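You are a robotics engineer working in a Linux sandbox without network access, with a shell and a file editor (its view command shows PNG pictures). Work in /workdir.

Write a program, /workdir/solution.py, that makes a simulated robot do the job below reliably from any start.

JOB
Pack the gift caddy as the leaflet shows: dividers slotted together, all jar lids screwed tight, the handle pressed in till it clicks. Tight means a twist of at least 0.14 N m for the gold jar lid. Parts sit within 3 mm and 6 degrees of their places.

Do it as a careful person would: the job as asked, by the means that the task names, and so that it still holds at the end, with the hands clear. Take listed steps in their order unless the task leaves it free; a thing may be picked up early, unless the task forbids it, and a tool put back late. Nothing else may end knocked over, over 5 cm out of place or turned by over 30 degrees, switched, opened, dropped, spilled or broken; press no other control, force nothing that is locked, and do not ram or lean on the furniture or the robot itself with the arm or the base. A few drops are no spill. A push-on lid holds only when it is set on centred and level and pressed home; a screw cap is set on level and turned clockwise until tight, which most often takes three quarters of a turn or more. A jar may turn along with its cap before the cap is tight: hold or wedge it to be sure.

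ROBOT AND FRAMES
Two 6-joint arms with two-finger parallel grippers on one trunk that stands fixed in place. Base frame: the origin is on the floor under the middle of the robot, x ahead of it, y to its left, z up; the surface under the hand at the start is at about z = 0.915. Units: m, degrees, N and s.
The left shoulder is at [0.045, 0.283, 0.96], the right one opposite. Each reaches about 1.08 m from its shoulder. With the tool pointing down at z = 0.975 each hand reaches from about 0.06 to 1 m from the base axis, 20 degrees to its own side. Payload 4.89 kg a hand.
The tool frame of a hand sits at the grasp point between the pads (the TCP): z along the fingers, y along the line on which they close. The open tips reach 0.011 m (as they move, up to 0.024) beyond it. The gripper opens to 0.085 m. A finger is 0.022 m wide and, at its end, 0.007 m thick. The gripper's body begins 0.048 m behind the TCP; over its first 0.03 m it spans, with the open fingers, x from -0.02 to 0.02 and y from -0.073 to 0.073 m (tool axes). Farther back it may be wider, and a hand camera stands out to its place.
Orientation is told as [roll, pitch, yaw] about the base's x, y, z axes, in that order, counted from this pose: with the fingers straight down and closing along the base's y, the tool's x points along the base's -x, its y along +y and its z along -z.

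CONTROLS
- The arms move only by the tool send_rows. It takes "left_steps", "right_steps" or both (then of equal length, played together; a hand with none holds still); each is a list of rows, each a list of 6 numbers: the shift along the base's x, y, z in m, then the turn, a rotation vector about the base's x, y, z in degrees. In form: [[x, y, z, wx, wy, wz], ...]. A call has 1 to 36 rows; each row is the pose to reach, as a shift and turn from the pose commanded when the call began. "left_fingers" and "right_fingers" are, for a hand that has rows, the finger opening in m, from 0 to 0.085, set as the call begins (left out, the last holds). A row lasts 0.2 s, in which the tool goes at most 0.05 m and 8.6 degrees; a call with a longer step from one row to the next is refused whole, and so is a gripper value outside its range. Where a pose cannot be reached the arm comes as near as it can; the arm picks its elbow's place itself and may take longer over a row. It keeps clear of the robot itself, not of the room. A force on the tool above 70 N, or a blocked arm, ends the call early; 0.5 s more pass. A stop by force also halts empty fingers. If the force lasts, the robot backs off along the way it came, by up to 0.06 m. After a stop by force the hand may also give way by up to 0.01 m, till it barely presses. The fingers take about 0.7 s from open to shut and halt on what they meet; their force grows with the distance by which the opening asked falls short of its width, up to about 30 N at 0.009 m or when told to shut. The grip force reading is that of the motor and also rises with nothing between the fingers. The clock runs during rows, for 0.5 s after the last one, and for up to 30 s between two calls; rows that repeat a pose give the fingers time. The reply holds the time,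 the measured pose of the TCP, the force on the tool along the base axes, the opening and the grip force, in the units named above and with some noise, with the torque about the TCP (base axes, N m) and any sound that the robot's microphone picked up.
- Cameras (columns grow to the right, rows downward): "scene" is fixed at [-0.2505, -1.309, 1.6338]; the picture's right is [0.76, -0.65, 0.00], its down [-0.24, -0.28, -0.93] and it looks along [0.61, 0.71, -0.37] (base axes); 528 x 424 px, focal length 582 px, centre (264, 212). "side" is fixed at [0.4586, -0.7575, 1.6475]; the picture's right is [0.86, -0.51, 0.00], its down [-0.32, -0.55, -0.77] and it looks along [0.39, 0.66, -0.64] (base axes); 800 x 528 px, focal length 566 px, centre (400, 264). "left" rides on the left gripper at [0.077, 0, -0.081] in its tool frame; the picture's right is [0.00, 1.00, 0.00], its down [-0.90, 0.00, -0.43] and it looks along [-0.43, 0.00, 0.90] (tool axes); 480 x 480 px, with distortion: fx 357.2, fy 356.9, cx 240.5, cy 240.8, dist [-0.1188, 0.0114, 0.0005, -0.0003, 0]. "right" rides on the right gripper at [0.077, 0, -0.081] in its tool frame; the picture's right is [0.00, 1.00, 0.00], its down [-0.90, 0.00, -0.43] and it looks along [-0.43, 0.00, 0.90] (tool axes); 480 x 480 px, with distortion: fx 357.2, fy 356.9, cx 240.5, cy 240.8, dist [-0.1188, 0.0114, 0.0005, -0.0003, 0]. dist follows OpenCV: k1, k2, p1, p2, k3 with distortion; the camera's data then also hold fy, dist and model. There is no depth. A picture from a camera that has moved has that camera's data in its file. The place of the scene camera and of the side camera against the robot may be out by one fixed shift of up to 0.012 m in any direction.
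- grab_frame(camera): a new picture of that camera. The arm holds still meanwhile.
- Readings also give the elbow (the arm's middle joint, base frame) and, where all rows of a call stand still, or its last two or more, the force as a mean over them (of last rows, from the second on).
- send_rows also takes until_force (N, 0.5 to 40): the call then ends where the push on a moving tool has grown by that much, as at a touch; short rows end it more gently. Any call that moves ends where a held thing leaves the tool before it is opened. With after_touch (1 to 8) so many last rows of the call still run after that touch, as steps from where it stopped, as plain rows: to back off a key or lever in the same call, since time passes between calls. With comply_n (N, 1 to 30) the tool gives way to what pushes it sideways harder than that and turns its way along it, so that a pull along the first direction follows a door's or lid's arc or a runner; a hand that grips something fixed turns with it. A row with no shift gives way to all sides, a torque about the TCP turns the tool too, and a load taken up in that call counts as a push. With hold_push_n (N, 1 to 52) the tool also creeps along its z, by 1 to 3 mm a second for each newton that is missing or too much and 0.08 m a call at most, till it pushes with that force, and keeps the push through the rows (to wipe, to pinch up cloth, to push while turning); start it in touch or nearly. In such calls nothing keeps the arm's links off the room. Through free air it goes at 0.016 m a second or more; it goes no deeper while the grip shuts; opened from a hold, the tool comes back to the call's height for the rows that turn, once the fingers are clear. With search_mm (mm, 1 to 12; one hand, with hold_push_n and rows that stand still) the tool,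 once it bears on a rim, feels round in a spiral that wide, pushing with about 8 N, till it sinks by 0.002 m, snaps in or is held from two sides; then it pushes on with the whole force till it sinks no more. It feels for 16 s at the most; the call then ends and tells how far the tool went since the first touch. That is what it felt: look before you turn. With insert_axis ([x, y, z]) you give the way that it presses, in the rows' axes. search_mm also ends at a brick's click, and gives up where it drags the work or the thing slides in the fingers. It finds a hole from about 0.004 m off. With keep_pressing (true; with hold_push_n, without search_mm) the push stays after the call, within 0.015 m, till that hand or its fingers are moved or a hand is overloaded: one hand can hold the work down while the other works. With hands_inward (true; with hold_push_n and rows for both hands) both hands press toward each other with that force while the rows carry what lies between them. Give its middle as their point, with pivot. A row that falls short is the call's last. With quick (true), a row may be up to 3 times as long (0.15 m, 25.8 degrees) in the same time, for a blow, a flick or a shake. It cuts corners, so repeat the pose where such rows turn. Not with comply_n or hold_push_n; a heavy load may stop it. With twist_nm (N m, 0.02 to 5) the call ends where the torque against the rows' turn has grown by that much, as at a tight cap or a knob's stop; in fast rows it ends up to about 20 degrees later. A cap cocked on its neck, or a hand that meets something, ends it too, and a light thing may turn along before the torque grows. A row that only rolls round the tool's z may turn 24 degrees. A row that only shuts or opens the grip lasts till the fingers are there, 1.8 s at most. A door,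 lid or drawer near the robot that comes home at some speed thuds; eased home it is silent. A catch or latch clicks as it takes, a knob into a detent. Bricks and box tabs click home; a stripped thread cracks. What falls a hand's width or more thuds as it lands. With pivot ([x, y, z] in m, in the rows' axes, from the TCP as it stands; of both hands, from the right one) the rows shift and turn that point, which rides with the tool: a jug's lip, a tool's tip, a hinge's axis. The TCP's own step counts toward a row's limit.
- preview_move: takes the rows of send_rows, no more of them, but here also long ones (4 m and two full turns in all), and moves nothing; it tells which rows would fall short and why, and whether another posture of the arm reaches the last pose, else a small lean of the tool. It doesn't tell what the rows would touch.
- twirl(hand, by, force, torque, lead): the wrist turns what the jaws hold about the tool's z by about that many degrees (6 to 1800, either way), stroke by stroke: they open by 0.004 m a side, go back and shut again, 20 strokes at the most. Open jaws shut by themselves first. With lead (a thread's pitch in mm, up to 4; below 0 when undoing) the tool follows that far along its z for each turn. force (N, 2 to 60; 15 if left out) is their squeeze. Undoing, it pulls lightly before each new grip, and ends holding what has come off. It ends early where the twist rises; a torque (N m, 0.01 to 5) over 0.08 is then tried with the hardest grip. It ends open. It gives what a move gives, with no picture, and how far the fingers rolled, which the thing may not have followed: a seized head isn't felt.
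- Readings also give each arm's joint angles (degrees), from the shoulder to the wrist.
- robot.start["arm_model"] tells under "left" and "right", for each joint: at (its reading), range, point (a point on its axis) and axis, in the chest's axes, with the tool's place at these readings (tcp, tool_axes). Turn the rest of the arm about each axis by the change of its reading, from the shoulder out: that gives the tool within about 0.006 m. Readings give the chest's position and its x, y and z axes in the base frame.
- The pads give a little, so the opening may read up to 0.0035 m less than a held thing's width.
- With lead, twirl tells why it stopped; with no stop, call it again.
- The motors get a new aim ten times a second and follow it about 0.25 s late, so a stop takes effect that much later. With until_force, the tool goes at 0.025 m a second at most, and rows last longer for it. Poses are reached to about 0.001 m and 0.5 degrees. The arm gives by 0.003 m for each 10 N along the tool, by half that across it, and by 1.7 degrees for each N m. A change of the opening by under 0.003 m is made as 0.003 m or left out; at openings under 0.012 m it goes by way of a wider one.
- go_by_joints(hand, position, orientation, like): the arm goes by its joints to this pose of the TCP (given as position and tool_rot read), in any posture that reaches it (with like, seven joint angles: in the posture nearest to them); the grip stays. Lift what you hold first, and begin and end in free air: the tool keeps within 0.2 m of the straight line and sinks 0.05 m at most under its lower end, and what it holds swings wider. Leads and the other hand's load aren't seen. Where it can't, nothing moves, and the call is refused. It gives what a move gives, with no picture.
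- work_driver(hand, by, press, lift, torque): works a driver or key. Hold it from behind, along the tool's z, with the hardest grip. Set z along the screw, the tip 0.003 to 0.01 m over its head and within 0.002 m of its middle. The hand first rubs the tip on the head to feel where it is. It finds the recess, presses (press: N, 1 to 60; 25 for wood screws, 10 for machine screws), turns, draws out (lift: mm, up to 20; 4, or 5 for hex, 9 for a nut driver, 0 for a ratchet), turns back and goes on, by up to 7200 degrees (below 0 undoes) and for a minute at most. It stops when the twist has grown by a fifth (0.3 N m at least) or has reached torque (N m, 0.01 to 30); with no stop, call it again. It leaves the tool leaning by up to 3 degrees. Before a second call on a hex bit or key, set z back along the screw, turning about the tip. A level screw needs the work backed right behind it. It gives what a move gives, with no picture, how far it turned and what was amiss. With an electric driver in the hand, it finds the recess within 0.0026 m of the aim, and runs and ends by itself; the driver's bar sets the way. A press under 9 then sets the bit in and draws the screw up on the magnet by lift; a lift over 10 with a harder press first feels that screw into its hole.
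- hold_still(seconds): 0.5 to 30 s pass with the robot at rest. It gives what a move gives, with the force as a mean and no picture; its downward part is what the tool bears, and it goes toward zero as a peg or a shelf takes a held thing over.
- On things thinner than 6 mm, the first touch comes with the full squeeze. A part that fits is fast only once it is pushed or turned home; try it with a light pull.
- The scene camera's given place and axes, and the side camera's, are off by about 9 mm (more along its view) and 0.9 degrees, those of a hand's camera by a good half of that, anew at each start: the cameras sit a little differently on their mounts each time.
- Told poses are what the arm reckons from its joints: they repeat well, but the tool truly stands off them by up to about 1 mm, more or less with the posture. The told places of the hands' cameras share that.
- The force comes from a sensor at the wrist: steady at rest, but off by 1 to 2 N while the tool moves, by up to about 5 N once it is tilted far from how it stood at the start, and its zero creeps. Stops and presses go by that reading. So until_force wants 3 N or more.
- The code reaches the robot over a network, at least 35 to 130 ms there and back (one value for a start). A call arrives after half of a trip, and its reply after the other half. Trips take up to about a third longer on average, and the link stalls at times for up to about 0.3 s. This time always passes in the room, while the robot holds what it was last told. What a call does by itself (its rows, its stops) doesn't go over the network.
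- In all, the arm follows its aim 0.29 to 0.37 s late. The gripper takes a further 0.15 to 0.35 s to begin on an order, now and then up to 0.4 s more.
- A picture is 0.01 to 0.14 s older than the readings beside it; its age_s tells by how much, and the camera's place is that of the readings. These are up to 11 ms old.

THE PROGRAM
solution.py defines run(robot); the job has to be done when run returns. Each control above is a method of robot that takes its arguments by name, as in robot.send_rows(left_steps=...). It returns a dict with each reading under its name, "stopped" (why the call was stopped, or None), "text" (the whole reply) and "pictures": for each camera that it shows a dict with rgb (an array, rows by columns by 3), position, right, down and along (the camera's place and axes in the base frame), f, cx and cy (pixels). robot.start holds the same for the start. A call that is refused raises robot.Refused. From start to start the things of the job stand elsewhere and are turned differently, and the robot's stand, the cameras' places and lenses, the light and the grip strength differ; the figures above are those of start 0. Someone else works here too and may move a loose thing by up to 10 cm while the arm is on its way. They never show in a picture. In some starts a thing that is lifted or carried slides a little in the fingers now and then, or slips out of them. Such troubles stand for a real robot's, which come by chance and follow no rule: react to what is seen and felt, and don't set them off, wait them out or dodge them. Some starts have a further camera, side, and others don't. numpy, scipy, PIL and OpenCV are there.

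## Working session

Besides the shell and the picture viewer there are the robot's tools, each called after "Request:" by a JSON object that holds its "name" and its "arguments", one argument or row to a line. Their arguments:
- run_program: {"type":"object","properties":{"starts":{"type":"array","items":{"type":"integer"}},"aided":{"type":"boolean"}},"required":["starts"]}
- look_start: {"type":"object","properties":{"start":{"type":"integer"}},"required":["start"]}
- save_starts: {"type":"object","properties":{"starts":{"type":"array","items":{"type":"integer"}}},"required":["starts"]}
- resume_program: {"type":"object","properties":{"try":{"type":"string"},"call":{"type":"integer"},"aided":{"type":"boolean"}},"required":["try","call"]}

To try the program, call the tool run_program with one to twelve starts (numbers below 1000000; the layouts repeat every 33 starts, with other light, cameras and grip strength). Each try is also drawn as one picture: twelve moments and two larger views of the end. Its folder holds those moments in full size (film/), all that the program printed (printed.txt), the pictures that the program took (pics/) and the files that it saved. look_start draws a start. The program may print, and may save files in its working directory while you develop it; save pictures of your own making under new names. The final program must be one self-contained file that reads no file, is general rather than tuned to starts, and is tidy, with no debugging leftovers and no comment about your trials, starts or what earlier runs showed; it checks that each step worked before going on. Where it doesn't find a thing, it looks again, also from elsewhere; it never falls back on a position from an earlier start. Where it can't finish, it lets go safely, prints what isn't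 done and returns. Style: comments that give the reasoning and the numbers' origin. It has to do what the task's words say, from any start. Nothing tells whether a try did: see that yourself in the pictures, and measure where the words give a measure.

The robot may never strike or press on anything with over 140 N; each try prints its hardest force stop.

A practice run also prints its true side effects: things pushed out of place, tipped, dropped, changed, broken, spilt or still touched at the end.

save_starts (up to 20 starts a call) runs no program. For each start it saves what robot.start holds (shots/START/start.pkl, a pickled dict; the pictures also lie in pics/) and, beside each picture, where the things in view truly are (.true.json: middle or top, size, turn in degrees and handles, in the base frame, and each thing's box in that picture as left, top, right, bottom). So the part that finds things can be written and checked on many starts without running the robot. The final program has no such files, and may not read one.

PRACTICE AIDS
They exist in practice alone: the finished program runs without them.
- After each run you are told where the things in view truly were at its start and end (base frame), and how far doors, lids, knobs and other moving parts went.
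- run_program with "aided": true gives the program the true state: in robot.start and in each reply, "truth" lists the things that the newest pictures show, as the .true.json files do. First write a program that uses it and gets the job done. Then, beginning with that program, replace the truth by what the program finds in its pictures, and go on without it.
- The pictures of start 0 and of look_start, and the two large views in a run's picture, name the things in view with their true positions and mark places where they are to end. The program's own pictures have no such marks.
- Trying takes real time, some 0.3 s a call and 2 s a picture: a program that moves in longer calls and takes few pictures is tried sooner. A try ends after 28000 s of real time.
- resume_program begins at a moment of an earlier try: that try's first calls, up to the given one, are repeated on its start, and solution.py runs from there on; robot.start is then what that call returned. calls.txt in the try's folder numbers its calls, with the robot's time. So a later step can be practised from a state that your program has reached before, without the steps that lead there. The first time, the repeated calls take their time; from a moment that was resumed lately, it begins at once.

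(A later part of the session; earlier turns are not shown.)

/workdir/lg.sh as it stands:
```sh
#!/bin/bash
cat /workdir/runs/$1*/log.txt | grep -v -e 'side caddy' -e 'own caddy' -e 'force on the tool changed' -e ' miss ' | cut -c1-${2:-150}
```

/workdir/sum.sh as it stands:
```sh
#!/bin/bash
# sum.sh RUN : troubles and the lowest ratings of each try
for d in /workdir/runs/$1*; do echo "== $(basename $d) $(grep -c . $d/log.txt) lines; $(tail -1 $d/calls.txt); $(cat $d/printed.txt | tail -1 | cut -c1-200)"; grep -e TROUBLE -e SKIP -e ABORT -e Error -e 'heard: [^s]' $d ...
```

Request:
{"name": "run_program", "arguments": {
  "starts": [1000,1001,1002,1003,1004,1005,1006,1007,1008,1009],
  "aided": true
}}

```text
start 1000: the program ran to its end; ended at 735 s after 281 calls; force stops 0; side effects: none; picture: runs/046_start1000/film.png
truly, at the start (base frame, m): pine gift caddy middle [0.742, 0.074, 0.983], turned 83.0 degrees; long card divider middle [0.896, 0.483, 0.945], turned -94.0 degrees; short card divider middle [0.841, 0.557, 0.945], turned -94.0 degrees; short card divider middle [0.786, 0.56, 0.945], turned -94.0 degrees; short card divider middle [0.731, 0.564, 0.945], turned -94.0 degrees; strawberry jam jar middle [0.836, -0.315, 0.957], turned -91.0 degrees; apricot jam jar middle [0.839, -0.175, 0.957], turned -91.0 degrees; blueberry jam jar middle [0.905, -0.473, 0.939], turned -179.0 degrees; mint jelly jar middle [0.838, -0.245, 0.957], turned -91.0 degrees; maple syrup bottle middle [0.914, -0.212, 0.97], turned -91.0 degrees; blue tea tin middle [0.76, 0.417, 0.962], turned -94.0 degrees; teal cocoa tin middle [0.835, 0.412, 0.962], turned -94.0 degrees; honey bottle middle [0.929, -0.352, 0.97], turned 3.0 degrees;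 gold jar lid middle [0.767, -0.174, 0.93], turned -91.0 degrees; gold jar lid middle [0.766, -0.243, 0.93], turned -91.0 degrees; gold jar lid middle [0.764, -0.313, 0.93], turned -91.0 degrees
truly, at the end (base frame, m): pine gift caddy middle [0.585, 0.032, 0.983], turned 90.0 degrees; long card divider middle [0.585, 0.032, 0.944], turned 90.0 degrees; short card divider middle [0.585, 0.032, 0.944], turned -180.0 degrees; short card divider middle [0.585, 0.092, 0.944], turned -180.0 degrees; short card divider middle [0.585, -0.029, 0.944], turned 180.0 degrees; strawberry jam jar middle [0.836, -0.315, 0.957], turned -91.0 degrees; apricot jam jar middle [0.839, -0.175, 0.957], turned -91.0 degrees; blueberry jam jar middle [0.905, -0.473, 0.939], turned -179.0 degrees; mint jelly jar middle [0.838, -0.245, 0.957], turned -91.0 degrees; maple syrup bottle middle [0.914, -0.212, 0.97], turned -91.0 degrees; blue tea tin middle [0.76, 0.417, 0.962], turned -94.0 degrees; teal cocoa tin middle [0.835, 0.412, 0.962], turned -94.0 degrees; honey bottle middle [0.929, -0.352, 0.97], turned 3.0 degrees; gold jar lid middle [0.767, -0.174, 0.93], turned -91.0 degrees; gold jar lid middle [0.766, -0.243, 0.93], turned -91.0 degrees; gold jar lid middle [0.764, -0.313, 0.93], turned -91.0 degrees
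[]

start 1001: the program ran to its end; ended at 999 s after 407 calls; force stops 0; side effects: none; picture: runs/046_start1001/film.png
truly, at the start (base frame, m): pine gift caddy middle [0.773, 0.247, 0.983], turned 15.0 degrees; long card divider middle [0.887, 0.609, 0.945], turned -79.0 degrees; short card divider middle [0.814, 0.666, 0.945], turned -79.0 degrees; short card divider middle [0.76, 0.655, 0.945], turned -79.0 degrees; short card divider middle [0.706, 0.644, 0.945], turned -79.0 degrees; strawberry jam jar middle [0.832, -0.26, 0.957], turned -90.0 degrees; apricot jam jar middle [0.832, -0.12, 0.957], turned -90.0 degrees; blueberry jam jar middle [0.822, -0.348, 0.957], turned 174.0 degrees; mint jelly jar middle [0.832, -0.19, 0.957], turned -90.0 degrees; maple syrup bottle middle [0.908, -0.155, 0.97], turned -90.0 degrees; blue tea tin middle [0.772, 0.509, 0.962], turned -79.0 degrees; teal cocoa tin middle [0.847, 0.524, 0.962], turned -79.0 degrees; honey bottle middle [0.913, -0.311, 0.97], turned 47.0 degrees; gold jar lid middle [0.76, -0.12, 0.93], turned -90.0 degrees; gold jar lid middle [0.76, -0.19, 0.93], turned -90.0 degrees; gold jar lid middle [0.76, -0.26, 0.93], turned -90.0 degrees
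truly, at the end (base frame, m): pine gift caddy middle [0.586, 0.03, 0.983], turned 90.0 degrees; long card divider middle [0.586, 0.03, 0.944], turned -90.0 degrees; short card divider middle [0.586, 0.09, 0.944], turned -180.0 degrees; short card divider middle [0.587, 0.03, 0.944], turned -180.0 degrees; short card divider middle [0.587, -0.03, 0.944], turned 180.0 degrees; strawberry jam jar middle [0.832, -0.26, 0.957], turned -90.0 degrees; apricot jam jar middle [0.832, -0.12, 0.957], turned -90.0 degrees; blueberry jam jar middle [0.822, -0.348, 0.957], turned 174.0 degrees; mint jelly jar middle [0.832, -0.19, 0.957], turned -90.0 degrees; maple syrup bottle middle [0.908, -0.155, 0.97], turned -90.0 degrees; blue tea tin middle [0.772, 0.509, 0.962], turned -79.0 degrees; teal cocoa tin middle [0.847, 0.524, 0.962], turned -79.0 degrees; honey bottle middle [0.913, -0.311, 0.97], turned 47.0 degrees; gold jar lid middle [0.76, -0.12, 0.93], turned -90.0 degrees; gold jar lid middle [0.76, -0.19, 0.93], turned -90.0 degrees; gold jar lid middle [0.76, -0.26, 0.93], turned -90.0 degrees
[]

start 1002: the program ran to its end; ended at 818 s after 340 calls; force stops 0; side effects: none; picture: runs/046_start1002/film.png
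truly, at the start (base frame, m): pine gift caddy middle [0.779, 0.195, 0.983], turned -62.0 degrees; long card divider middle [0.901, 0.597, 0.945], turned -84.0 degrees; short card divider middle [0.834, 0.66, 0.945], turned -84.0 degrees; short card divider middle [0.779, 0.654, 0.945], turned -84.0 degrees; short card divider middle [0.725, 0.649, 0.945], turned -84.0 degrees; strawberry jam jar middle [0.831, -0.239, 0.957], turned -81.0 degrees; apricot jam jar middle [0.81, -0.1, 0.957], turned -81.0 degrees; blueberry jam jar middle [0.849, -0.336, 0.957], turned -89.0 degrees; mint jelly jar middle [0.821, -0.17, 0.957], turned -81.0 degrees; maple syrup bottle middle [0.89, -0.123, 0.97], turned -81.0 degrees; blue tea tin middle [0.777, 0.508, 0.962], turned -84.0 degrees; teal cocoa tin middle [0.853, 0.516, 0.962], turned -84.0 degrees; honey bottle middle [0.931, -0.293, 0.97], turned 20.0 degrees; gold jar lid middle [0.739, -0.112, 0.93], turned -81.0 degrees; gold jar lid middle [0.749, -0.181, 0.93], turned -81.0 degrees; gold jar lid middle [0.76, -0.25, 0.93], turned -81.0 degrees
truly, at the end (base frame, m): pine gift caddy middle [0.596, 0.033, 0.983], turned 86.0 degrees; long card divider middle [0.596, 0.034, 0.944], turned 86.0 degrees; short card divider middle [0.601, 0.093, 0.944], turned 176.0 degrees; short card divider middle [0.592, -0.026, 0.944], turned 176.0 degrees; short card divider middle [0.596, 0.033, 0.944], turned 176.0 degrees; strawberry jam jar middle [0.831, -0.239, 0.957], turned -81.0 degrees; apricot jam jar middle [0.81, -0.1, 0.957], turned -81.0 degrees; blueberry jam jar middle [0.849, -0.336, 0.957], turned -89.0 degrees; mint jelly jar middle [0.821, -0.17, 0.957], turned -81.0 degrees; maple syrup bottle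 middle [0.89, -0.123, 0.97], turned -81.0 degrees; blue tea tin middle [0.778, 0.508, 0.962], turned -84.0 degrees; teal cocoa tin middle [0.853, 0.516, 0.962], turned -84.0 degrees; honey bottle middle [0.931, -0.293, 0.97], turned 20.0 degrees; gold jar lid middle [0.739, -0.112, 0.93], turned -81.0 degrees; gold jar lid middle [0.749, -0.181, 0.93], turned -81.0 degrees; gold jar lid middle [0.76, -0.25, 0.93], turned -81.0 degrees
[]

start 1003: the program ran to its end; ended at 2144 s after 1067 calls; force stops 0; side effects: none; picture: runs/046_start1003/film.png
truly, at the start (base frame, m): pine gift caddy middle [0.737, -0.04, 0.983], turned 10.0 degrees; long card divider middle [0.904, 0.381, 0.945], turned -88.0 degrees; short card divider middle [0.841, 0.448, 0.945], turned -88.0 degrees; short card divider middle [0.786, 0.446, 0.945], turned -88.0 degrees; short card divider middle [0.731, 0.443, 0.945], turned -88.0 degrees; strawberry jam jar middle [0.829, -0.437, 0.957], turned -98.0 degrees; apricot jam jar middle [0.848, -0.298, 0.957], turned -98.0 degrees; blueberry jam jar middle [0.82, -0.507, 0.957], turned -98.0 degrees; mint jelly jar middle [0.839, -0.368, 0.957], turned -98.0 degrees; maple syrup bottle middle [0.919, -0.343, 0.97], turned -98.0 degrees; blue tea tin middle [0.776, 0.3, 0.962], turned -88.0 degrees; teal cocoa tin middle [0.852, 0.303, 0.962], turned -88.0 degrees; honey bottle middle [0.914, -0.513, 0.97], turned -4.0 degrees; gold jar lid middle [0.777, -0.289, 0.93], turned -98.0 degrees; gold jar lid middle [0.768, -0.358, 0.93], turned -98.0 degrees; gold jar lid middle [0.758, -0.428, 0.93], turned -98.0 degrees
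truly, at the end (base frame, m): pine gift caddy middle [0.611, 0.054, 0.983], turned 82.0 degrees; long card divider middle [0.608, 0.055, 0.944], turned -97.0 degrees; short card divider middle [0.756, 0.16, 0.916], turned -140.0 degrees; short card divider middle [0.791, 0.363, 0.983], turned -87.0 degrees; short card divider middle [0.601, -0.005, 0.944], turned 172.0 degrees; strawberry jam jar middle [0.829, -0.437, 0.957], turned -98.0 degrees; apricot jam jar middle [0.848, -0.298, 0.957], turned -98.0 degrees; blueberry jam jar middle [0.82, -0.507, 0.957], turned -98.0 degrees; mint jelly jar middle [0.839, -0.368, 0.957], turned -98.0 degrees; maple syrup bottle middle [0.919, -0.343, 0.97], turned -98.0 degrees; blue tea tin middle [0.776, 0.3, 0.962], turned -88.0 degrees; teal cocoa tin middle [0.852, 0.303, 0.962], turned -88.0 degrees; honey bottle middle [0.914, -0.513, 0.97], turned -4.0 degrees; gold jar lid middle [0.777, -0.289, 0.93], turned -98.0 degrees; gold jar lid middle [0.768, -0.358, 0.93], turned -98.0 degrees; gold jar lid middle [0.758, -0.428, 0.93], turned -98.0 degrees
['2:None', '3:None']

start 1004: the program ran to its end; ended at 820 s after 318 calls; force stops 0; side effects: none; picture: runs/046_start1004/film.png
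truly, at the start (base frame, m): pine gift caddy middle [0.743, 0.028, 0.983], turned 162.0 degrees; long card divider middle [0.871, 0.379, 0.945], turned -93.0 degrees; short card divider middle [0.815, 0.452, 0.945], turned -93.0 degrees; short card divider middle [0.76, 0.455, 0.945], turned -93.0 degrees; short card divider middle [0.705, 0.458, 0.945], turned -93.0 degrees; strawberry jam jar middle [0.833, -0.459, 0.957], turned -95.0 degrees; apricot jam jar middle [0.845, -0.319, 0.957], turned -95.0 degrees; blueberry jam jar middle [0.827, -0.529, 0.957], turned -95.0 degrees; mint jelly jar middle [0.839, -0.389, 0.957], turned -95.0 degrees; maple syrup bottle middle [0.917, -0.361, 0.97], turned -95.0 degrees; blue tea tin middle [0.735, 0.311, 0.962], turned -93.0 degrees; teal cocoa tin middle [0.811, 0.307, 0.962], turned -93.0 degrees; honey bottle middle [0.906, -0.5, 0.97], turned -95.0 degrees; gold jar lid middle [0.773, -0.313, 0.93], turned -95.0 degrees; gold jar lid middle [0.767, -0.383, 0.93], turned -95.0 degrees; gold jar lid middle [0.761, -0.453, 0.93], turned -95.0 degrees
truly, at the end (base frame, m): pine gift caddy middle [0.584, 0.031, 0.983], turned 90.0 degrees; long card divider middle [0.585, 0.031, 0.944], turned 90.0 degrees; short card divider middle [0.585, -0.029, 0.944], turned -180.0 degrees; short card divider middle [0.736, 0.443, 0.933], turned -93.0 degrees; short card divider middle [0.585, 0.092, 0.944], turned -180.0 degrees; strawberry jam jar middle [0.833, -0.459, 0.957], turned -95.0 degrees; apricot jam jar middle [0.845, -0.319, 0.957], turned -95.0 degrees; blueberry jam jar middle [0.827, -0.529, 0.957], turned -95.0 degrees; mint jelly jar middle [0.839, -0.389, 0.957], turned -95.0 degrees; maple syrup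 bottle middle [0.917, -0.361, 0.97], turned -95.0 degrees; blue tea tin middle [0.735, 0.311, 0.962], turned -93.0 degrees; teal cocoa tin middle [0.811, 0.307, 0.962], turned -93.0 degrees; honey bottle middle [0.906, -0.5, 0.97], turned -95.0 degrees; gold jar lid middle [0.773, -0.313, 0.93], turned -95.0 degrees; gold jar lid middle [0.767, -0.383, 0.93], turned -95.0 degrees; gold jar lid middle [0.761, -0.453, 0.93], turned -95.0 degrees
['2:None']

start 1005: the program ran to its end; ended at 703 s after 269 calls; force stops 0; side effects: none; picture: runs/046_start1005/film.png
truly, at the start (base frame, m): pine gift caddy middle [0.842, 0.109, 0.983], turned -94.0 degrees; long card divider middle [0.902, 0.426, 0.945], turned -90.0 degrees; short card divider middle [0.841, 0.495, 0.945], turned -90.0 degrees; short card divider middle [0.786, 0.495, 0.945], turned -90.0 degrees; short card divider middle [0.731, 0.494, 0.945], turned -90.0 degrees; strawberry jam jar middle [0.839, -0.381, 0.957], turned -91.0 degrees; apricot jam jar middle [0.842, -0.241, 0.957], turned -91.0 degrees; blueberry jam jar middle [0.927, -0.404, 0.957], turned 70.0 degrees; mint jelly jar middle [0.841, -0.311, 0.957], turned -91.0 degrees; maple syrup bottle middle [0.917, -0.278, 0.97], turned -91.0 degrees; blue tea tin middle [0.77, 0.35, 0.962], turned -90.0 degrees; teal cocoa tin middle [0.846, 0.35, 0.962], turned -90.0 degrees; honey bottle middle [0.916, -0.483, 0.97], turned 70.0 degrees; gold jar lid middle [0.77, -0.24, 0.93], turned -91.0 degrees; gold jar lid middle [0.769, -0.31, 0.93], turned -91.0 degrees; gold jar lid middle [0.767, -0.38, 0.93], turned -91.0 degrees
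truly, at the end (base frame, m): pine gift caddy middle [0.585, 0.028, 0.983], turned 90.0 degrees; long card divider middle [0.586, 0.028, 0.944], turned 90.0 degrees; short card divider middle [0.586, 0.088, 0.944], turned 0.0 degrees; short card divider middle [0.585, -0.032, 0.944], turned -180.0 degrees; short card divider middle [0.586, 0.028, 0.944], turned -180.0 degrees; strawberry jam jar middle [0.839, -0.381, 0.957], turned -91.0 degrees; apricot jam jar middle [0.842, -0.241, 0.957], turned -91.0 degrees; blueberry jam jar middle [0.927, -0.404, 0.957], turned 70.0 degrees; mint jelly jar middle [0.841, -0.311, 0.957], turned -91.0 degrees; maple syrup bottle middle [0.917, -0.278, 0.97], turned -91.0 degrees; blue tea tin middle [0.77, 0.35, 0.962], turned -89.0 degrees; teal cocoa tin middle [0.846, 0.35, 0.962], turned -90.0 degrees; honey bottle middle [0.916, -0.483, 0.97], turned 70.0 degrees; gold jar lid middle [0.77, -0.24, 0.93], turned -91.0 degrees; gold jar lid middle [0.769, -0.31, 0.93], turned -91.0 degrees; gold jar lid middle [0.767, -0.38, 0.93], turned -91.0 degrees
[]

start 1006: the program ran to its end; ended at 754 s after 311 calls; force stops 0; side effects: none; picture: runs/046_start1006/film.png
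truly, at the start (base frame, m): pine gift caddy middle [0.765, 0.089, 0.983], turned -32.0 degrees; long card divider middle [0.872, 0.465, 0.945], turned -98.0 degrees; short card divider middle [0.821, 0.543, 0.945], turned -98.0 degrees; short card divider middle [0.767, 0.55, 0.945], turned -98.0 degrees; short card divider middle [0.712, 0.557, 0.945], turned -98.0 degrees; strawberry jam jar middle [0.837, -0.35, 0.957], turned -90.0 degrees; apricot jam jar middle [0.837, -0.21, 0.957], turned -90.0 degrees; blueberry jam jar middle [0.842, -0.431, 0.957], turned 139.0 degrees; mint jelly jar middle [0.837, -0.28, 0.957], turned -90.0 degrees; maple syrup bottle middle [0.913, -0.246, 0.97], turned -90.0 degrees; blue tea tin middle [0.731, 0.408, 0.962], turned -98.0 degrees; teal cocoa tin middle [0.806, 0.398, 0.962], turned -98.0 degrees; honey bottle middle [0.913, -0.386, 0.97], turned -90.0 degrees; gold jar lid middle [0.765, -0.21, 0.93], turned -90.0 degrees; gold jar lid middle [0.765, -0.28, 0.93], turned -90.0 degrees; gold jar lid middle [0.765, -0.35, 0.93], turned -90.0 degrees
truly, at the end (base frame, m): pine gift caddy middle [0.586, 0.034, 0.983], turned 90.0 degrees; long card divider middle [0.585, 0.034, 0.944], turned 90.0 degrees; short card divider middle [0.586, 0.094, 0.944], turned -180.0 degrees; short card divider middle [0.585, 0.034, 0.944], turned -180.0 degrees; short card divider middle [0.586, -0.026, 0.944], turned 180.0 degrees; strawberry jam jar middle [0.837, -0.35, 0.957], turned -90.0 degrees; apricot jam jar middle [0.837, -0.21, 0.957], turned -90.0 degrees; blueberry jam jar middle [0.842, -0.431, 0.957], turned 139.0 degrees; mint jelly jar middle [0.837, -0.28, 0.957], turned -90.0 degrees; maple syrup bottle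 middle [0.913, -0.246, 0.97], turned -90.0 degrees; blue tea tin middle [0.731, 0.408, 0.962], turned -98.0 degrees; teal cocoa tin middle [0.806, 0.398, 0.962], turned -98.0 degrees; honey bottle middle [0.913, -0.386, 0.97], turned -90.0 degrees; gold jar lid middle [0.765, -0.21, 0.93], turned -90.0 degrees; gold jar lid middle [0.765, -0.28, 0.93], turned -90.0 degrees; gold jar lid middle [0.765, -0.35, 0.93], turned -90.0 degrees
[]

start 1007: the program ran to its end; ended at 768 s after 310 calls; force stops 0; side effects: none; picture: runs/046_start1007/film.png
truly, at the start (base frame, m): pine gift caddy middle [0.799, 0.205, 0.983], turned 113.0 degrees; long card divider middle [0.872, 0.557, 0.945], turned -92.0 degrees; short card divider middle [0.815, 0.629, 0.945], turned -92.0 degrees; short card divider middle [0.76, 0.631, 0.945], turned -92.0 degrees; short card divider middle [0.705, 0.632, 0.945], turned -92.0 degrees; strawberry jam jar middle [0.832, -0.26, 0.957], turned -90.0 degrees; apricot jam jar middle [0.832, -0.12, 0.957], turned -90.0 degrees; blueberry jam jar middle [0.872, -0.361, 0.957], turned 108.0 degrees; mint jelly jar middle [0.832, -0.19, 0.957], turned -90.0 degrees; maple syrup bottle middle [0.908, -0.155, 0.97], turned -90.0 degrees; blue tea tin middle [0.738, 0.486, 0.962], turned -92.0 degrees; teal cocoa tin middle [0.814, 0.484, 0.962], turned -92.0 degrees; honey bottle middle [0.908, -0.295, 0.97], turned -90.0 degrees; gold jar lid middle [0.76, -0.12, 0.93], turned -90.0 degrees; gold jar lid middle [0.76, -0.19, 0.93], turned -90.0 degrees; gold jar lid middle [0.76, -0.26, 0.93], turned -90.0 degrees
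truly, at the end (base frame, m): pine gift caddy middle [0.586, 0.03, 0.983], turned 90.0 degrees; long card divider middle [0.586, 0.03, 0.944], turned 90.0 degrees; short card divider middle [0.586, 0.03, 0.944], turned -180.0 degrees; short card divider middle [0.586, 0.09, 0.944], turned 0.0 degrees; short card divider middle [0.586, -0.03, 0.944], turned 180.0 degrees; strawberry jam jar middle [0.832, -0.26, 0.957], turned -90.0 degrees; apricot jam jar middle [0.832, -0.12, 0.957], turned -90.0 degrees; blueberry jam jar middle [0.872, -0.361, 0.957], turned 108.0 degrees; mint jelly jar middle [0.832, -0.19, 0.957], turned -90.0 degrees; maple syrup bottle middle [0.908, -0.155, 0.97], turned -90.0 degrees; blue tea tin middle [0.738, 0.486, 0.962], turned -92.0 degrees; teal cocoa tin middle [0.814, 0.484, 0.962], turned -92.0 degrees; honey bottle middle [0.908, -0.295, 0.97], turned -90.0 degrees; gold jar lid middle [0.76, -0.12, 0.93], turned -90.0 degrees; gold jar lid middle [0.76, -0.19, 0.93], turned -90.0 degrees; gold jar lid middle [0.76, -0.26, 0.93], turned -90.0 degrees
[]

start 1008: the program ran to its end; ended at 741 s after 284 calls; force stops 0; side effects: none; picture: runs/046_start1008/film.png
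truly, at the start (base frame, m): pine gift caddy middle [0.801, 0.087, 0.983], turned -109.0 degrees; long card divider middle [0.868, 0.46, 0.945], turned -98.0 degrees; short card divider middle [0.819, 0.538, 0.945], turned -98.0 degrees; short card divider middle [0.764, 0.546, 0.945], turned -98.0 degrees; short card divider middle [0.71, 0.554, 0.945], turned -98.0 degrees; strawberry jam jar middle [0.839, -0.335, 0.957], turned -83.0 degrees; apricot jam jar middle [0.822, -0.196, 0.957], turned -83.0 degrees; blueberry jam jar middle [0.934, -0.487, 0.938], turned -176.0 degrees; mint jelly jar middle [0.831, -0.265, 0.957], turned -83.0 degrees; maple syrup bottle middle [0.902, -0.221, 0.97], turned -83.0 degrees; blue tea tin middle [0.726, 0.405, 0.962], turned -98.0 degrees; teal cocoa tin middle [0.801, 0.394, 0.962], turned -98.0 degrees; honey bottle middle [0.849, -0.397, 0.97], turned 16.0 degrees; gold jar lid middle [0.751, -0.204, 0.93], turned -83.0 degrees; gold jar lid middle [0.759, -0.274, 0.93], turned -83.0 degrees; gold jar lid middle [0.767, -0.343, 0.93], turned -83.0 degrees
truly, at the end (base frame, m): pine gift caddy middle [0.586, 0.03, 0.983], turned 90.0 degrees; long card divider middle [0.586, 0.03, 0.944], turned 90.0 degrees; short card divider middle [0.586, 0.089, 0.944], turned -180.0 degrees; short card divider middle [0.587, 0.03, 0.944], turned -180.0 degrees; short card divider middle [0.586, -0.031, 0.944], turned 180.0 degrees; strawberry jam jar middle [0.839, -0.335, 0.957], turned -83.0 degrees; apricot jam jar middle [0.822, -0.196, 0.957], turned -83.0 degrees; blueberry jam jar middle [0.934, -0.487, 0.938], turned -176.0 degrees; mint jelly jar middle [0.831, -0.265, 0.957], turned -83.0 degrees; maple syrup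 bottle middle [0.902, -0.221, 0.97], turned -83.0 degrees; blue tea tin middle [0.726, 0.405, 0.962], turned -98.0 degrees; teal cocoa tin middle [0.801, 0.394, 0.962], turned -98.0 degrees; honey bottle middle [0.849, -0.397, 0.97], turned 16.0 degrees; gold jar lid middle [0.751, -0.204, 0.93], turned -83.0 degrees; gold jar lid middle [0.759, -0.274, 0.93], turned -83.0 degrees; gold jar lid middle [0.767, -0.343, 0.93], turned -83.0 degrees
[]

start 1009: the program ran to its end; ended at 698 s after 266 calls; force stops 0; side effects: none; picture: runs/046_start1009/film.png
truly, at the start (base frame, m): pine gift caddy middle [0.751, 0.002, 0.983], turned 141.0 degrees; long card divider middle [0.877, 0.404, 0.945], turned -101.0 degrees; short card divider middle [0.831, 0.484, 0.945], turned -101.0 degrees; short card divider middle [0.777, 0.494, 0.945], turned -101.0 degrees; short card divider middle [0.723, 0.504, 0.945], turned -101.0 degrees; strawberry jam jar middle [0.843, -0.37, 0.957], turned -88.0 degrees; apricot jam jar middle [0.839, -0.23, 0.957], turned -88.0 degrees; blueberry jam jar middle [0.853, -0.537, 0.938], turned -173.0 degrees; mint jelly jar middle [0.841, -0.3, 0.957], turned -88.0 degrees; maple syrup bottle middle [0.916, -0.263, 0.97], turned -88.0 degrees; blue tea tin middle [0.733, 0.355, 0.962], turned -101.0 degrees; teal cocoa tin middle [0.808, 0.34, 0.962], turned -101.0 degrees; honey bottle middle [0.924, -0.445, 0.97], turned -9.0 degrees; gold jar lid middle [0.767, -0.232, 0.93], turned -88.0 degrees; gold jar lid middle [0.769, -0.302, 0.93], turned -88.0 degrees; gold jar lid middle [0.771, -0.372, 0.93], turned -88.0 degrees
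truly, at the end (base frame, m): pine gift caddy middle [0.587, 0.031, 0.983], turned 90.0 degrees; long card divider middle [0.588, 0.031, 0.944], turned 90.0 degrees; short card divider middle [0.588, 0.091, 0.944], turned 180.0 degrees; short card divider middle [0.588, 0.031, 0.944], turned 180.0 degrees; short card divider middle [0.587, -0.03, 0.944], turned 180.0 degrees; strawberry jam jar middle [0.843, -0.37, 0.957], turned -88.0 degrees; apricot jam jar middle [0.839, -0.23, 0.957], turned -88.0 degrees; blueberry jam jar middle [0.853, -0.537, 0.938], turned -173.0 degrees; mint jelly jar middle [0.841, -0.3, 0.957], turned -88.0 degrees; maple syrup bottle middle [0.916, -0.263, 0.97], turned -88.0 degrees; blue tea tin middle [0.733, 0.355, 0.962], turned -101.0 degrees; teal cocoa tin middle [0.808, 0.34, 0.962], turned -101.0 degrees; honey bottle middle [0.924, -0.445, 0.97], turned -9.0 degrees; gold jar lid middle [0.767, -0.232, 0.93], turned -88.0 degrees; gold jar lid middle [0.769, -0.302, 0.93], turned -88.0 degrees; gold jar lid middle [0.771, -0.372, 0.93], turned -88.0 degrees
[]
```

```bash
cd /workdir; ./sum.sh 046 | sed "s/TROUBLE Trouble(//;s/ t [0-9.]*$//" | cut -c1-110
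```

```text
== 046_start1000 150 lines; 281 734.8 s grab_frame; []
#73 'the long divider was dropped (test) at 22/60')
#125 'the short divider 1 was dropped (test) at 34/55')
#169 'the short divider 2 slipped out of the hand')
#231 'the short divider 3 slipped out of the hand')
== 046_start1001 182 lines; 407 999.1 s grab_frame; []
#88 'the caddy is not at the work spot the right way round')
#118 'the way to the long divider is blocked')
#145 'the long divider was dropped (test) at 72/77')
#197 'the short divider 1 was dropped (test) at 17/49')
#241 'the short divider 1 could not be gripped')
#305 'the short divider 2 was dropped (test) at 45/58')
#368 'the short divider 3 was dropped (test) at 28/55')
== 046_start1002 182 lines; 340 818.0 s grab_frame; []
#52 'the caddy is not where it was')
#83 'the way to the long divider is blocked')
#110 'the long divider was dropped (test) at 60/75')
#210 'the short divider 1 was dropped (test) at 47/61')
#257 'the short divider 2 was dropped (test) at 15/55')
#305 'the short divider 3 was dropped (test) at 31/54')
== 046_start1003 634 lines; 1067 2143.6 s grab_frame; ['2:None', '3:None']
#69 'the way to the long divider is blocked')
#89 'the way to the long divider is blocked')
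#115 'the long divider was dropped (test) at 29/43')
#240 'the short divider 1 was dropped (test) at 47/56')
#287 'the short divider 2 was dropped (test) at 29/47')
#366 'the short divider 2 does not go down to its place')
#450 'the short divider 2 does not go down to its place')
#534 'the short divider 2 does not go down to its place')
#618 'the short divider 2 does not go down to its place')
#702 'the short divider 2 does not go down to its place')
#786 'the short divider 2 does not go down to its place')
#870 'the short divider 2 does not go down to its place')
SKIP ('TROUBLE', "Trouble('the short divider 2 does not go down to its place')", 't', 1889.4)
#967 'the short divider 3 was dropped (test) at 14/54')
#983 'there is no room to take the short divider 3')
#995 'there is no room to take the short divider 3')
#1007 'there is no room to take the short divider 3')
#1019 'there is no room to take the short divider 3')
#1031 'there is no room to take the short divider 3')
#1043 'there is no room to take the short divider 3')
#1055 'there is no room to take the short divider 3')
SKIP ('TROUBLE', "Trouble('there is no room to take the short divider 3')", 't', 2143.4)
== 046_start1004 172 lines; 318 820.3 s grab_frame; ['2:None']
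#74 'the long divider was dropped (test) at 49/59')
#121   SOUND heard: thud
#122 'the short divider 1 was dropped (test) at 23/49')
#174 'the short divider 2 was dropped (test) at 8/46')
#189 'there is no room to take the short divider 2')
#201 'there is no room to take the short divider 2')
#213 'there is no room to take the short divider 2')
#225 'there is no room to take the short divider 2')
#237 'there is no room to take the short divider 2')
#249 'there is no room to take the short divider 2')
#261 'there is no room to take the short divider 2')
SKIP ('TROUBLE', "Trouble('there is no room to take the short divider 2')", 't', 702.6)
#284 'the short divider 3 was dropped (test) at 29/47')
== 046_start1005 137 lines; 269 703.2 s grab_frame; []
#75 'the long divider was dropped (test) at 39/60')
#124 'the short divider 1 was dropped (test) at 22/52')
#187 'the short divider 2 was dropped (test) at 29/49')
#233 'the short divider 3 was dropped (test) at 17/49')
== 046_start1006 150 lines; 311 754.0 s grab_frame; []
#100 'the long divider was dropped (test) at 42/58')
#181   SOUND heard: thud
#182 'the short divider 1 was dropped (test) at 25/55')
#230 'the short divider 2 was dropped (test) at 10/52')
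#277 'the short divider 3 was dropped (test) at 38/48')
== 046_start1007 160 lines; 310 768.0 s grab_frame; []
#71 'the long divider slipped out of the hand')
#124 'the short divider 1 was dropped (test) at 38/58')
#148 'the short divider 1 could not be gripped')
#211 'the short divider 2 was dropped (test) at 45/56')
#258 'the short divider 3 was dropped (test) at 7/52')
== 046_start1008 145 lines; 284 741.0 s grab_frame; []
#74 'the long divider was dropped (test) at 29/59')
#124 'the short divider 1 was dropped (test) at 38/55')
#186 'the short divider 2 was dropped (test) at 34/52')
#248 'the short divider 3 was dropped (test) at 17/48')
== 046_start1009 140 lines; 266 697.9 s grab_frame; []
#74 'the long divider was dropped (test) at 52/56')
#139 'the short divider 1 was dropped (test) at 48/52')
#183 'the short divider 2 slipped out of the hand')
#230 'the short divider 3 was dropped (test) at 14/46')
```

```bash
cd /workdir; ./lg.sh 046_start1003 135 | sed -n '/#115 TROUBLE/,/#366 TROUBLE/p' | grep -v -e rivals -e ' held ' | head -75; grep -e "  short divider 3" runs/046_start1003/log.txt | tail -2; grep "  short divider 2" runs/046_start1004/log.txt | tail -2;  ls runs/046_start1003/v0[23]*.pkl runs/046_start1003/v09[6-9]*.pkl | sed 's/.*v0//;s/.pkl//' | tr '\n' ' '; echo; ls runs/046_start1004/v01[7-9]*.pkl | sed 's/.*v0//;s/.pkl//' | tr '\n' ' '
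```

```text
#115 TROUBLE Trouble('the long divider was dropped (test) at 29/43') t 292.1000
#123  caddy r=0.73 [0.5849 0.0298 0.915 ] 90.3 t0.0 err [-0.1 -0.2 -0.7] 0.3 tilt 0
#130  long divider r=0.79 [0.7692 0.0893 0.9165] -63.5 t90.0 err [-0.6 -0.1  0.5] -0.5 tilt 90
#130 plan long divider 9.7600 left [-63.   0.   0.  -0.] [ 90.  -0. -90.   0.] 0
#130 plan long divider 9.7600 left [-63.   0.   0.  -0.] [ 90.  -0. -90.   0.] 0
#133 hover long divider r=0.72 [0.7694 0.0898 0.9164] -63.4 t90.0 err [-0.3  0.4  0.4] -0.4 tilt 90
#137 floor [-0.382  -0.2496 -0.4914]
#139 grip long divider 0.0420 t 355.5000
#142 plan long divider 2.1400 right [-90.   0.   0.  -0.] [90. -0. -0.  0.] 0
#144 hover long divider r=0.87 [ 0.5704 -0.1972  1.0996] 89.9 t0.3 err [-0.5  1.8  0.6] -0.1 tilt 0
#148 grip long divider 0.0032 t 385.3000
#166 down [ 0.0251 -0.4527 39.5009] [-0.3 -0.2 -0.7]
#169 down [ 0.2251 -1.6527 44.5009] [-0.4 -0.5  0.1]
#172 down [-0.5749  2.3473 48.2009] [-0.1 -1.1 -1. ]
#175 down [ 1.5251 -0.0527 49.4009] [ 0.  -0.9 -0.6]
#178 down [-1.1749  0.0473 34.1009] [ 0.3 -0.8 -0.4]
#196 down [0.2019 0.8928 5.4433] [ 0.5 -1.4  1.1]
#199 down [ 0.1019 -1.8072  4.9433] [ 0.  -1.1  0.7]
#202 down [-0.1981  1.9928  4.7433] [ 0.5 -1.3 -0.3]
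#205 down [ 1.5019 -0.7072  5.0433] [ 0.4 -0.9  0.8]
#208 down [-0.9981  0.0928  4.8433] [ 0.6 -0.4 -0.8]
#212  caddy r=0.41 [0.5922 0.0342 0.9151] 83.6 t0.0 err [ 0.2  0.2 -0.6] -0.4 tilt 0
#221 down [-0.2298 -0.0063  0.3264] [ 0.1 -1.  -0.1]
#227  caddy r=0.62 [0.5966 0.0383 0.9151] 81.6 t0.0 err [-0.4 -0.7 -0.6] -0.4 tilt 0
#227 packed long divider r=0.72 [0.5925 0.0397 0.9228] -96.4 t0.0 err [-0.5  0.6 -0.2] -0.4 tilt 0
#227 seat error [-4.2094  0.4946  0.    ] 1.9662
#227 ==== step 3 t 531.3000 cpu 98
#227 plan short divider 1 1.6200 left [92. -8. -0.  0.] [-8.  1.  8. -0.] 0
#231 hover short divider 1 r=0.51 [0.7317 0.4408 0.924 ] 92.5 t0.0 err [ 0.7 -2.2 -0.1] -0.5 tilt 0
#235 grip short divider 1 0.0027 t 552.2000
#240 TROUBLE Trouble('the short divider 1 was dropped (test) at 47/56') t 569.5000
#248  caddy r=0.57 [0.5966 0.0384 0.915 ] 81.5 t0.0 err [-0.4 -0.6 -0.7] -0.5 tilt 0
#255  short divider 1 r=0.64 [ 0.7362 -0.0427  0.915 ] 171.7 t0.0 err [-0.8  0.3 -0.1] -0.3 tilt 0
#255 plan short divider 1 1.1900 right [-8.  1.  8. -0.] [-9.  1.  8. -0.] 0
#258 hover short divider 1 r=0.92 [ 0.7362 -0.0425  0.915 ] 171.8 t0.0 err [-0.8  0.5 -0.1] -0.2 tilt 0
#262 grip short divider 1 0.0027 t 622.8000
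#270 down [-0.6006 -0.3454  0.1205] [ 0.3 -0.8  0.8]
#275 packed short divider 1 r=0.65 [ 0.5878 -0.0207  0.9229] 171.7 t0.0 err [-0.2  0.3 -0.2] -0.3 tilt 0
#275 seat error [-1.0264 -0.1188  0.    ] 0.0950
#275 ==== step 4 t 651.6000 cpu 109
#275 plan short divider 2 0.6200 left [92.  0.  0. -0.] [-8.  0. -0.  0.] 0
#279 hover short divider 2 r=0.66 [0.8413 0.4481 0.924 ] 92.4 t0.0 err [ 0.3  0.1 -0.1] -0.6 tilt 0
#283 grip short divider 2 0.0027 t 670.4000
#287 TROUBLE Trouble('the short divider 2 was dropped (test) at 29/47') t 683.2000
#295  caddy r=0.57 [0.5974 0.0381 0.9151] 81.7 t0.0 err [-0.6  0.1 -0.6] -0.3 tilt 0
#301  short divider 2 r=0.51 [0.7733 0.145  0.915 ] 41.8 t0.0 err [-0.7  0.  -0.1] -0.2 tilt 1
#301 plan short divider 2 0.2700 left [42. -0. -0.  0.] [-8. -0. -0.  0.] 0
#304 hover short divider 2 r=0.56 [0.7737 0.145  0.9151] 41.8 t0.0 err [-0.3 -0.   0. ] -0.2 tilt 1
#308 grip short divider 2 0.0027 t 733.1000
#315 down [ 0.18   -0.0421 20.4676] [0.9 0.3 1. ]
#318 down [ 1.58   -0.0421 20.1676] [0.4 0.3 1.1]
#321 down [-1.32    0.0579 19.2676] [0.9 0.5 1.4]
#324 down [-0.02    1.2579 20.0676] [1.  0.4 0.6]
#327 down [-0.02   -1.0421 19.6676] [0.5 0.8 0.4]
#334 down [-0.4181  0.086  19.6158] [1.1 0.3 1.3]
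#337 down [ 1.6819 -0.714  19.5158] [1.3 0.9 1.2]
#340 down [-1.2181  0.086  18.8158] [1.5 0.4 1.1]
#343 down [-0.0181  1.486  19.3158] [1.2 0.3 1.2]
#346 down [-0.1181 -1.114  19.9158] [1.3 0.2 0.8]
#353 down [ 0.0756 -0.1066 19.8005] [0.9 0.3 0.4]
#356 down [ 1.5756 -0.4066 19.2005] [0.6 0.6 1. ]
#359 down [-1.3244  0.0934 18.4005] [0.8 0.5 1.7]
#362 down [ 0.2756  1.0934 19.7005] [ 0.7 -0.3  1.2]
#365 down [-0.3244 -0.5066 18.8005] [1.  0.8 0.1]
#366 TROUBLE Trouble('the short divider 2 does not go down to its place') t 821.9000
#1055  short divider 3 r=0.90 [0.7689 0.144  0.9165] -139.7 t90.0 err [-0.6 -0.1  0.5] 0.3 tilt 90
#1067  short divider 3 r=0.90 [0.769  0.1441 0.9165] -139.6 t90.0 err [-0.5 -0.   0.5] 0.4 tilt 90
#261  short divider 2 r=0.77 [0.7559 0.4418 0.9408] 87.0 t115.3 err [ 1.  -0.2 -1.2] -0.0 tilt 112
#273  short divider 2 r=0.76 [0.7559 0.4418 0.941 ] -93.0 t115.4 err [ 1.  -0.2 -1. ] -0.0 tilt 112
211 212 214 215 226 227 231 244 246 248 251 253 255 258 264 266 275 279 291 293 295 297 299 301 304 311 312 330 331 349 350 375 377 379 381 383 385 388 395 396 973 975 977 979 981 983 985 987 989 991 993 995 997 999 
179 181 183 185 187 189 191 193 195 197 199 
```

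```bash
cd /workdir; cat tmp/vm.py; ./lg.sh 046_start1003 135 | sed -n '/#148 grip/,/#221 down/p' | grep -e ' held ' -e caddy; sed -n '/#148 grip/,/#166 down/p' runs/046_start1003/log.txt | cut -c1-130; python tmp/vm.py 046_start1003 0.8 4 156 157 227 311 && cp tmp/a.png tmp/b.png; python tmp/vm.py 046_start1004 0.8 4 185 187 189 199;  python -c "
import cv2,numpy as np
cv2.imwrite('tmp/a.png',np.vstack([cv2.imread('tmp/b.png'),cv2.imread('tmp/a.png')]))"; ls runs/046_start1003/v01[4-9]*.pkl | sed 's/.*v0//;s/.pkl//' | tr '\n' ' '
```

```text
# vm.py run scale cols n...
import sys,pickle,cv2,numpy as np,glob
run=glob.glob(f'/workdir/runs/{sys.argv[1]}*')[0]; sc=float(sys.argv[2]); cols=int(sys.argv[3]); ims=[]
for n in sys.argv[4:]:
    d=pickle.load(open(f'{run}/v{int(n):04d}.pkl','rb'))
    im=cv2.resize(np.ascontiguousarray(d['shot']['rgb'][::-1,::-1,::-1]),None,fx=sc,fy=sc,interpolation=cv2.INTER_CUBIC); cv2.putText(im,n,(5,15),0,.5,(0,255,255),1); ims.append(im)
while len(ims)%cols: ims.append(ims[0]*0)
cv2.imwrite('/workdir/tmp/a.png',np.vstack([np.hstack(ims[i:i+cols]) for i in range(0,len(ims),cols)]))
#158 held long divider r=0.36 [-0.9 -3.3 -4.2]
#158 held long divider r=0.36 [0.5832 0.0324 0.9793] -54.7 t4.1 err [-1.   1.1  0.3] 0.3 tilt 0
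#161 held long divider r=0.35 [1.1 1.9 0.6]
#161 held long divider r=0.35 [0.585  0.0295 0.9778] -54.7 t0.0 err [ 0.   0.5 -1.2] 0.3 tilt 4
#182 held long divider r=0.48 [-1.9 -2.4 -2.6]
#182 held long divider r=0.48 [0.5823 0.0336 0.9797] -54.4 t2.8 err [-2.2  2.8 -0.3] -0.4 tilt 3
#185 held long divider r=0.24 [-1.1  1.8 -6.2]
#185 held long divider r=0.24 [0.582  0.0332 0.9731] -57.3 t6.1 err [-2.8  4.3 -6.1] -0.3 tilt 6
#189 held long divider r=0.23 [ 9.1 -1.9 -1.7]
#189 held long divider r=0.23 [0.5883 0.0235 0.9821] -57.4 t2.0 err [ 1.7 -3.1 -1.9] -0.4 tilt 8
#212  caddy r=0.41 [0.5922 0.0342 0.9151] 83.6 t0.0 err [ 0.2  0.2 -0.6] -0.4 tilt 0
#212 held long divider r=0.35 [-0.4  6.7 -1.3]
#212 held long divider r=0.35 [0.5849 0.0291 0.9719] -57.7 t1.2 err [ 3.2 -5.3  1.9] 0.3 tilt 2
#215 held long divider r=0.51 [-4.5  1.7  0.2]
#215 held long divider r=0.51 [0.5893 0.0373 0.9759] -61.5 t0.2 err [ 1.2 -2.7 -1.1] 0.5 tilt 0
#148 grip long divider 0.0032 t 385.3000
#157 own caddy r=0.77 [0.5844 0.0303 0.915 ] 90.3 t0.0 err [-0.6  0.3 -0.7] 0.3 tilt 0
#158 side caddy r=0.48 [0.5853 0.0292 0.9154] 90.2 t0.0 err [ 0.3 -0.8 -0.3] 0.2 tilt 0
#158 held long divider r=0.36 [-0.9 -3.3 -4.2]
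#158 held long divider r=0.36 [0.5832 0.0324 0.9793] -54.7 t4.1 err [-1.   1.1  0.3] 0.3 tilt 0
#160 own caddy r=0.75 [0.5844 0.0303 0.9151] 90.3 t0.0 err [-0.6  0.3 -0.6] 0.3 tilt 0
#161 side caddy r=0.44 [0.5851 0.0293 0.9154] 90.2 t0.0 err [ 0.1 -0.7 -0.3] 0.2 tilt 0
#161 held long divider r=0.35 [1.1 1.9 0.6]
#161 held long divider r=0.35 [0.585  0.0295 0.9778] -54.7 t0.0 err [ 0.   0.5 -1.2] 0.3 tilt 4
#166   STOP stopped in row 7 (right hand): the force on the tool changed by as much as was asked; the commanded pose now lies on t
#166 down [ 0.0251 -0.4527 39.5009] [-0.3 -0.2 -0.7]
144 157 158 160 161 181 182 184 185 188 189 Traceback (most recent call last):
  File "/workdir/tmp/vm.py", line 5, in <module>
    d=pickle.load(open(f'{run}/v{int(n):04d}.pkl','rb'))
                  ~~~~^^^^^^^^^^^^^^^^^^^^^^^^^^^^^^^^^
FileNotFoundError: [Errno 2] No such file or directory: '/workdir/runs/046_start1003/v0156.pkl'
Traceback (most recent call last):
  File "<string>", line 3, in <module>
    cv2.imwrite('tmp/a.png',np.vstack([cv2.imread('tmp/b.png'),cv2.imread('tmp/a.png')]))
                            ~~~~~~~~~^^^^^^^^^^^^^^^^^^^^^^^^^^^^^^^^^^^^^^^^^^^^^^^^^^^
ValueError: all the input array dimensions except for the concatenation axis must match exactly, but along dimension 1, the array at index 0 has size 1872 and the array at index 1 has size 1536
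```

```bash
cd /workdir; python tmp/vm.py 046_start1003 0.8 4 157 158 227 311 && cp tmp/a.png tmp/b.png; python tmp/vm.py 046_start1004 0.8 4 185 187 189 199;  python -c "
import cv2,numpy as np
cv2.imwrite('tmp/a.png',np.vstack([cv2.imread('tmp/b.png'),cv2.imread('tmp/a.png')]))"; grep -A7 -e '^#15[0-69] ' -e '^#16[2-6] ' runs/046_start1003/replies.txt | grep -e '^#' -e stopped -e right_pos | cut -c1-110 | head -30; grep -e '^#1[56][0-9] ' runs/046_start1003/log.txt | grep STOP | cut -c1-100; for d in runs/046*; do grep "held long" $d/log.txt | grep -v err | cut -d' ' -f5- | tr '\n' ' '; echo; done | cut -c1-200
```

```text
#150 send_rows {'left_steps': 7}
#151 send_rows {'left_steps': 11}
#152 send_rows {'left_steps': 34, 'left_fingers': 0.085}
#153 send_rows {'left_steps': 17, 'left_fingers': 0.085}
#154 send_rows {'right_steps': 36}
#155 send_rows {'right_steps': 36}
#156 send_rows {'right_steps': 9}
#159 send_rows {'right_steps': 2}
#162 send_rows {'right_steps': 2}
#163 send_rows {'right_steps': 6}
#164 send_rows {'right_steps': 13, 'until_force': 5}
#165 send_rows {'right_steps': 2}
#166 send_rows {'right_steps': 18, 'until_force': 7}
#166   STOP stopped in row 7 (right hand): the force on the tool changed by as much as was asked; th
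#169   STOP stopped in row 5 (right hand): the force on the tool changed by as much as was asked; th
r=0.73 [-0.7 -6.6 -3.3] r=0.65 [ 0.   0.3 -0. ] 
r=0.34 [-0.3  3.4  1.9] 
r=0.51 [ 5.1  0.4 -0.5] r=0.49 [ 1.4  2.4 -3.7] r=0.52 [-5.2 -0.9 -4.8] r=0.57 [-1.2  0.2 -1.4] 
r=0.36 [-0.9 -3.3 -4.2] r=0.35 [1.1 1.9 0.6] r=0.48 [-1.9 -2.4 -2.6] r=0.24 [-1.1  1.8 -6.2] r=0.23 [ 9.1 -1.9 -1.7] r=0.35 [-0.4  6.7 -1.3] r=0.51 [-4.5  1.7  0.2] 
r=0.65 [ 0.2 -0.5  0. ] 
r=0.64 [ 0.1  1.  -0.2] 
r=0.41 [-0.2 -1.6 -0.4] 
r=0.75 [-0.6  4.8 -2.5] r=0.74 [-0.2  0.1 -0. ] 
r=0.71 [-0.9  0.4  0.1] 
r=0.39 [ 0.  -3.5 -0.2] 
```

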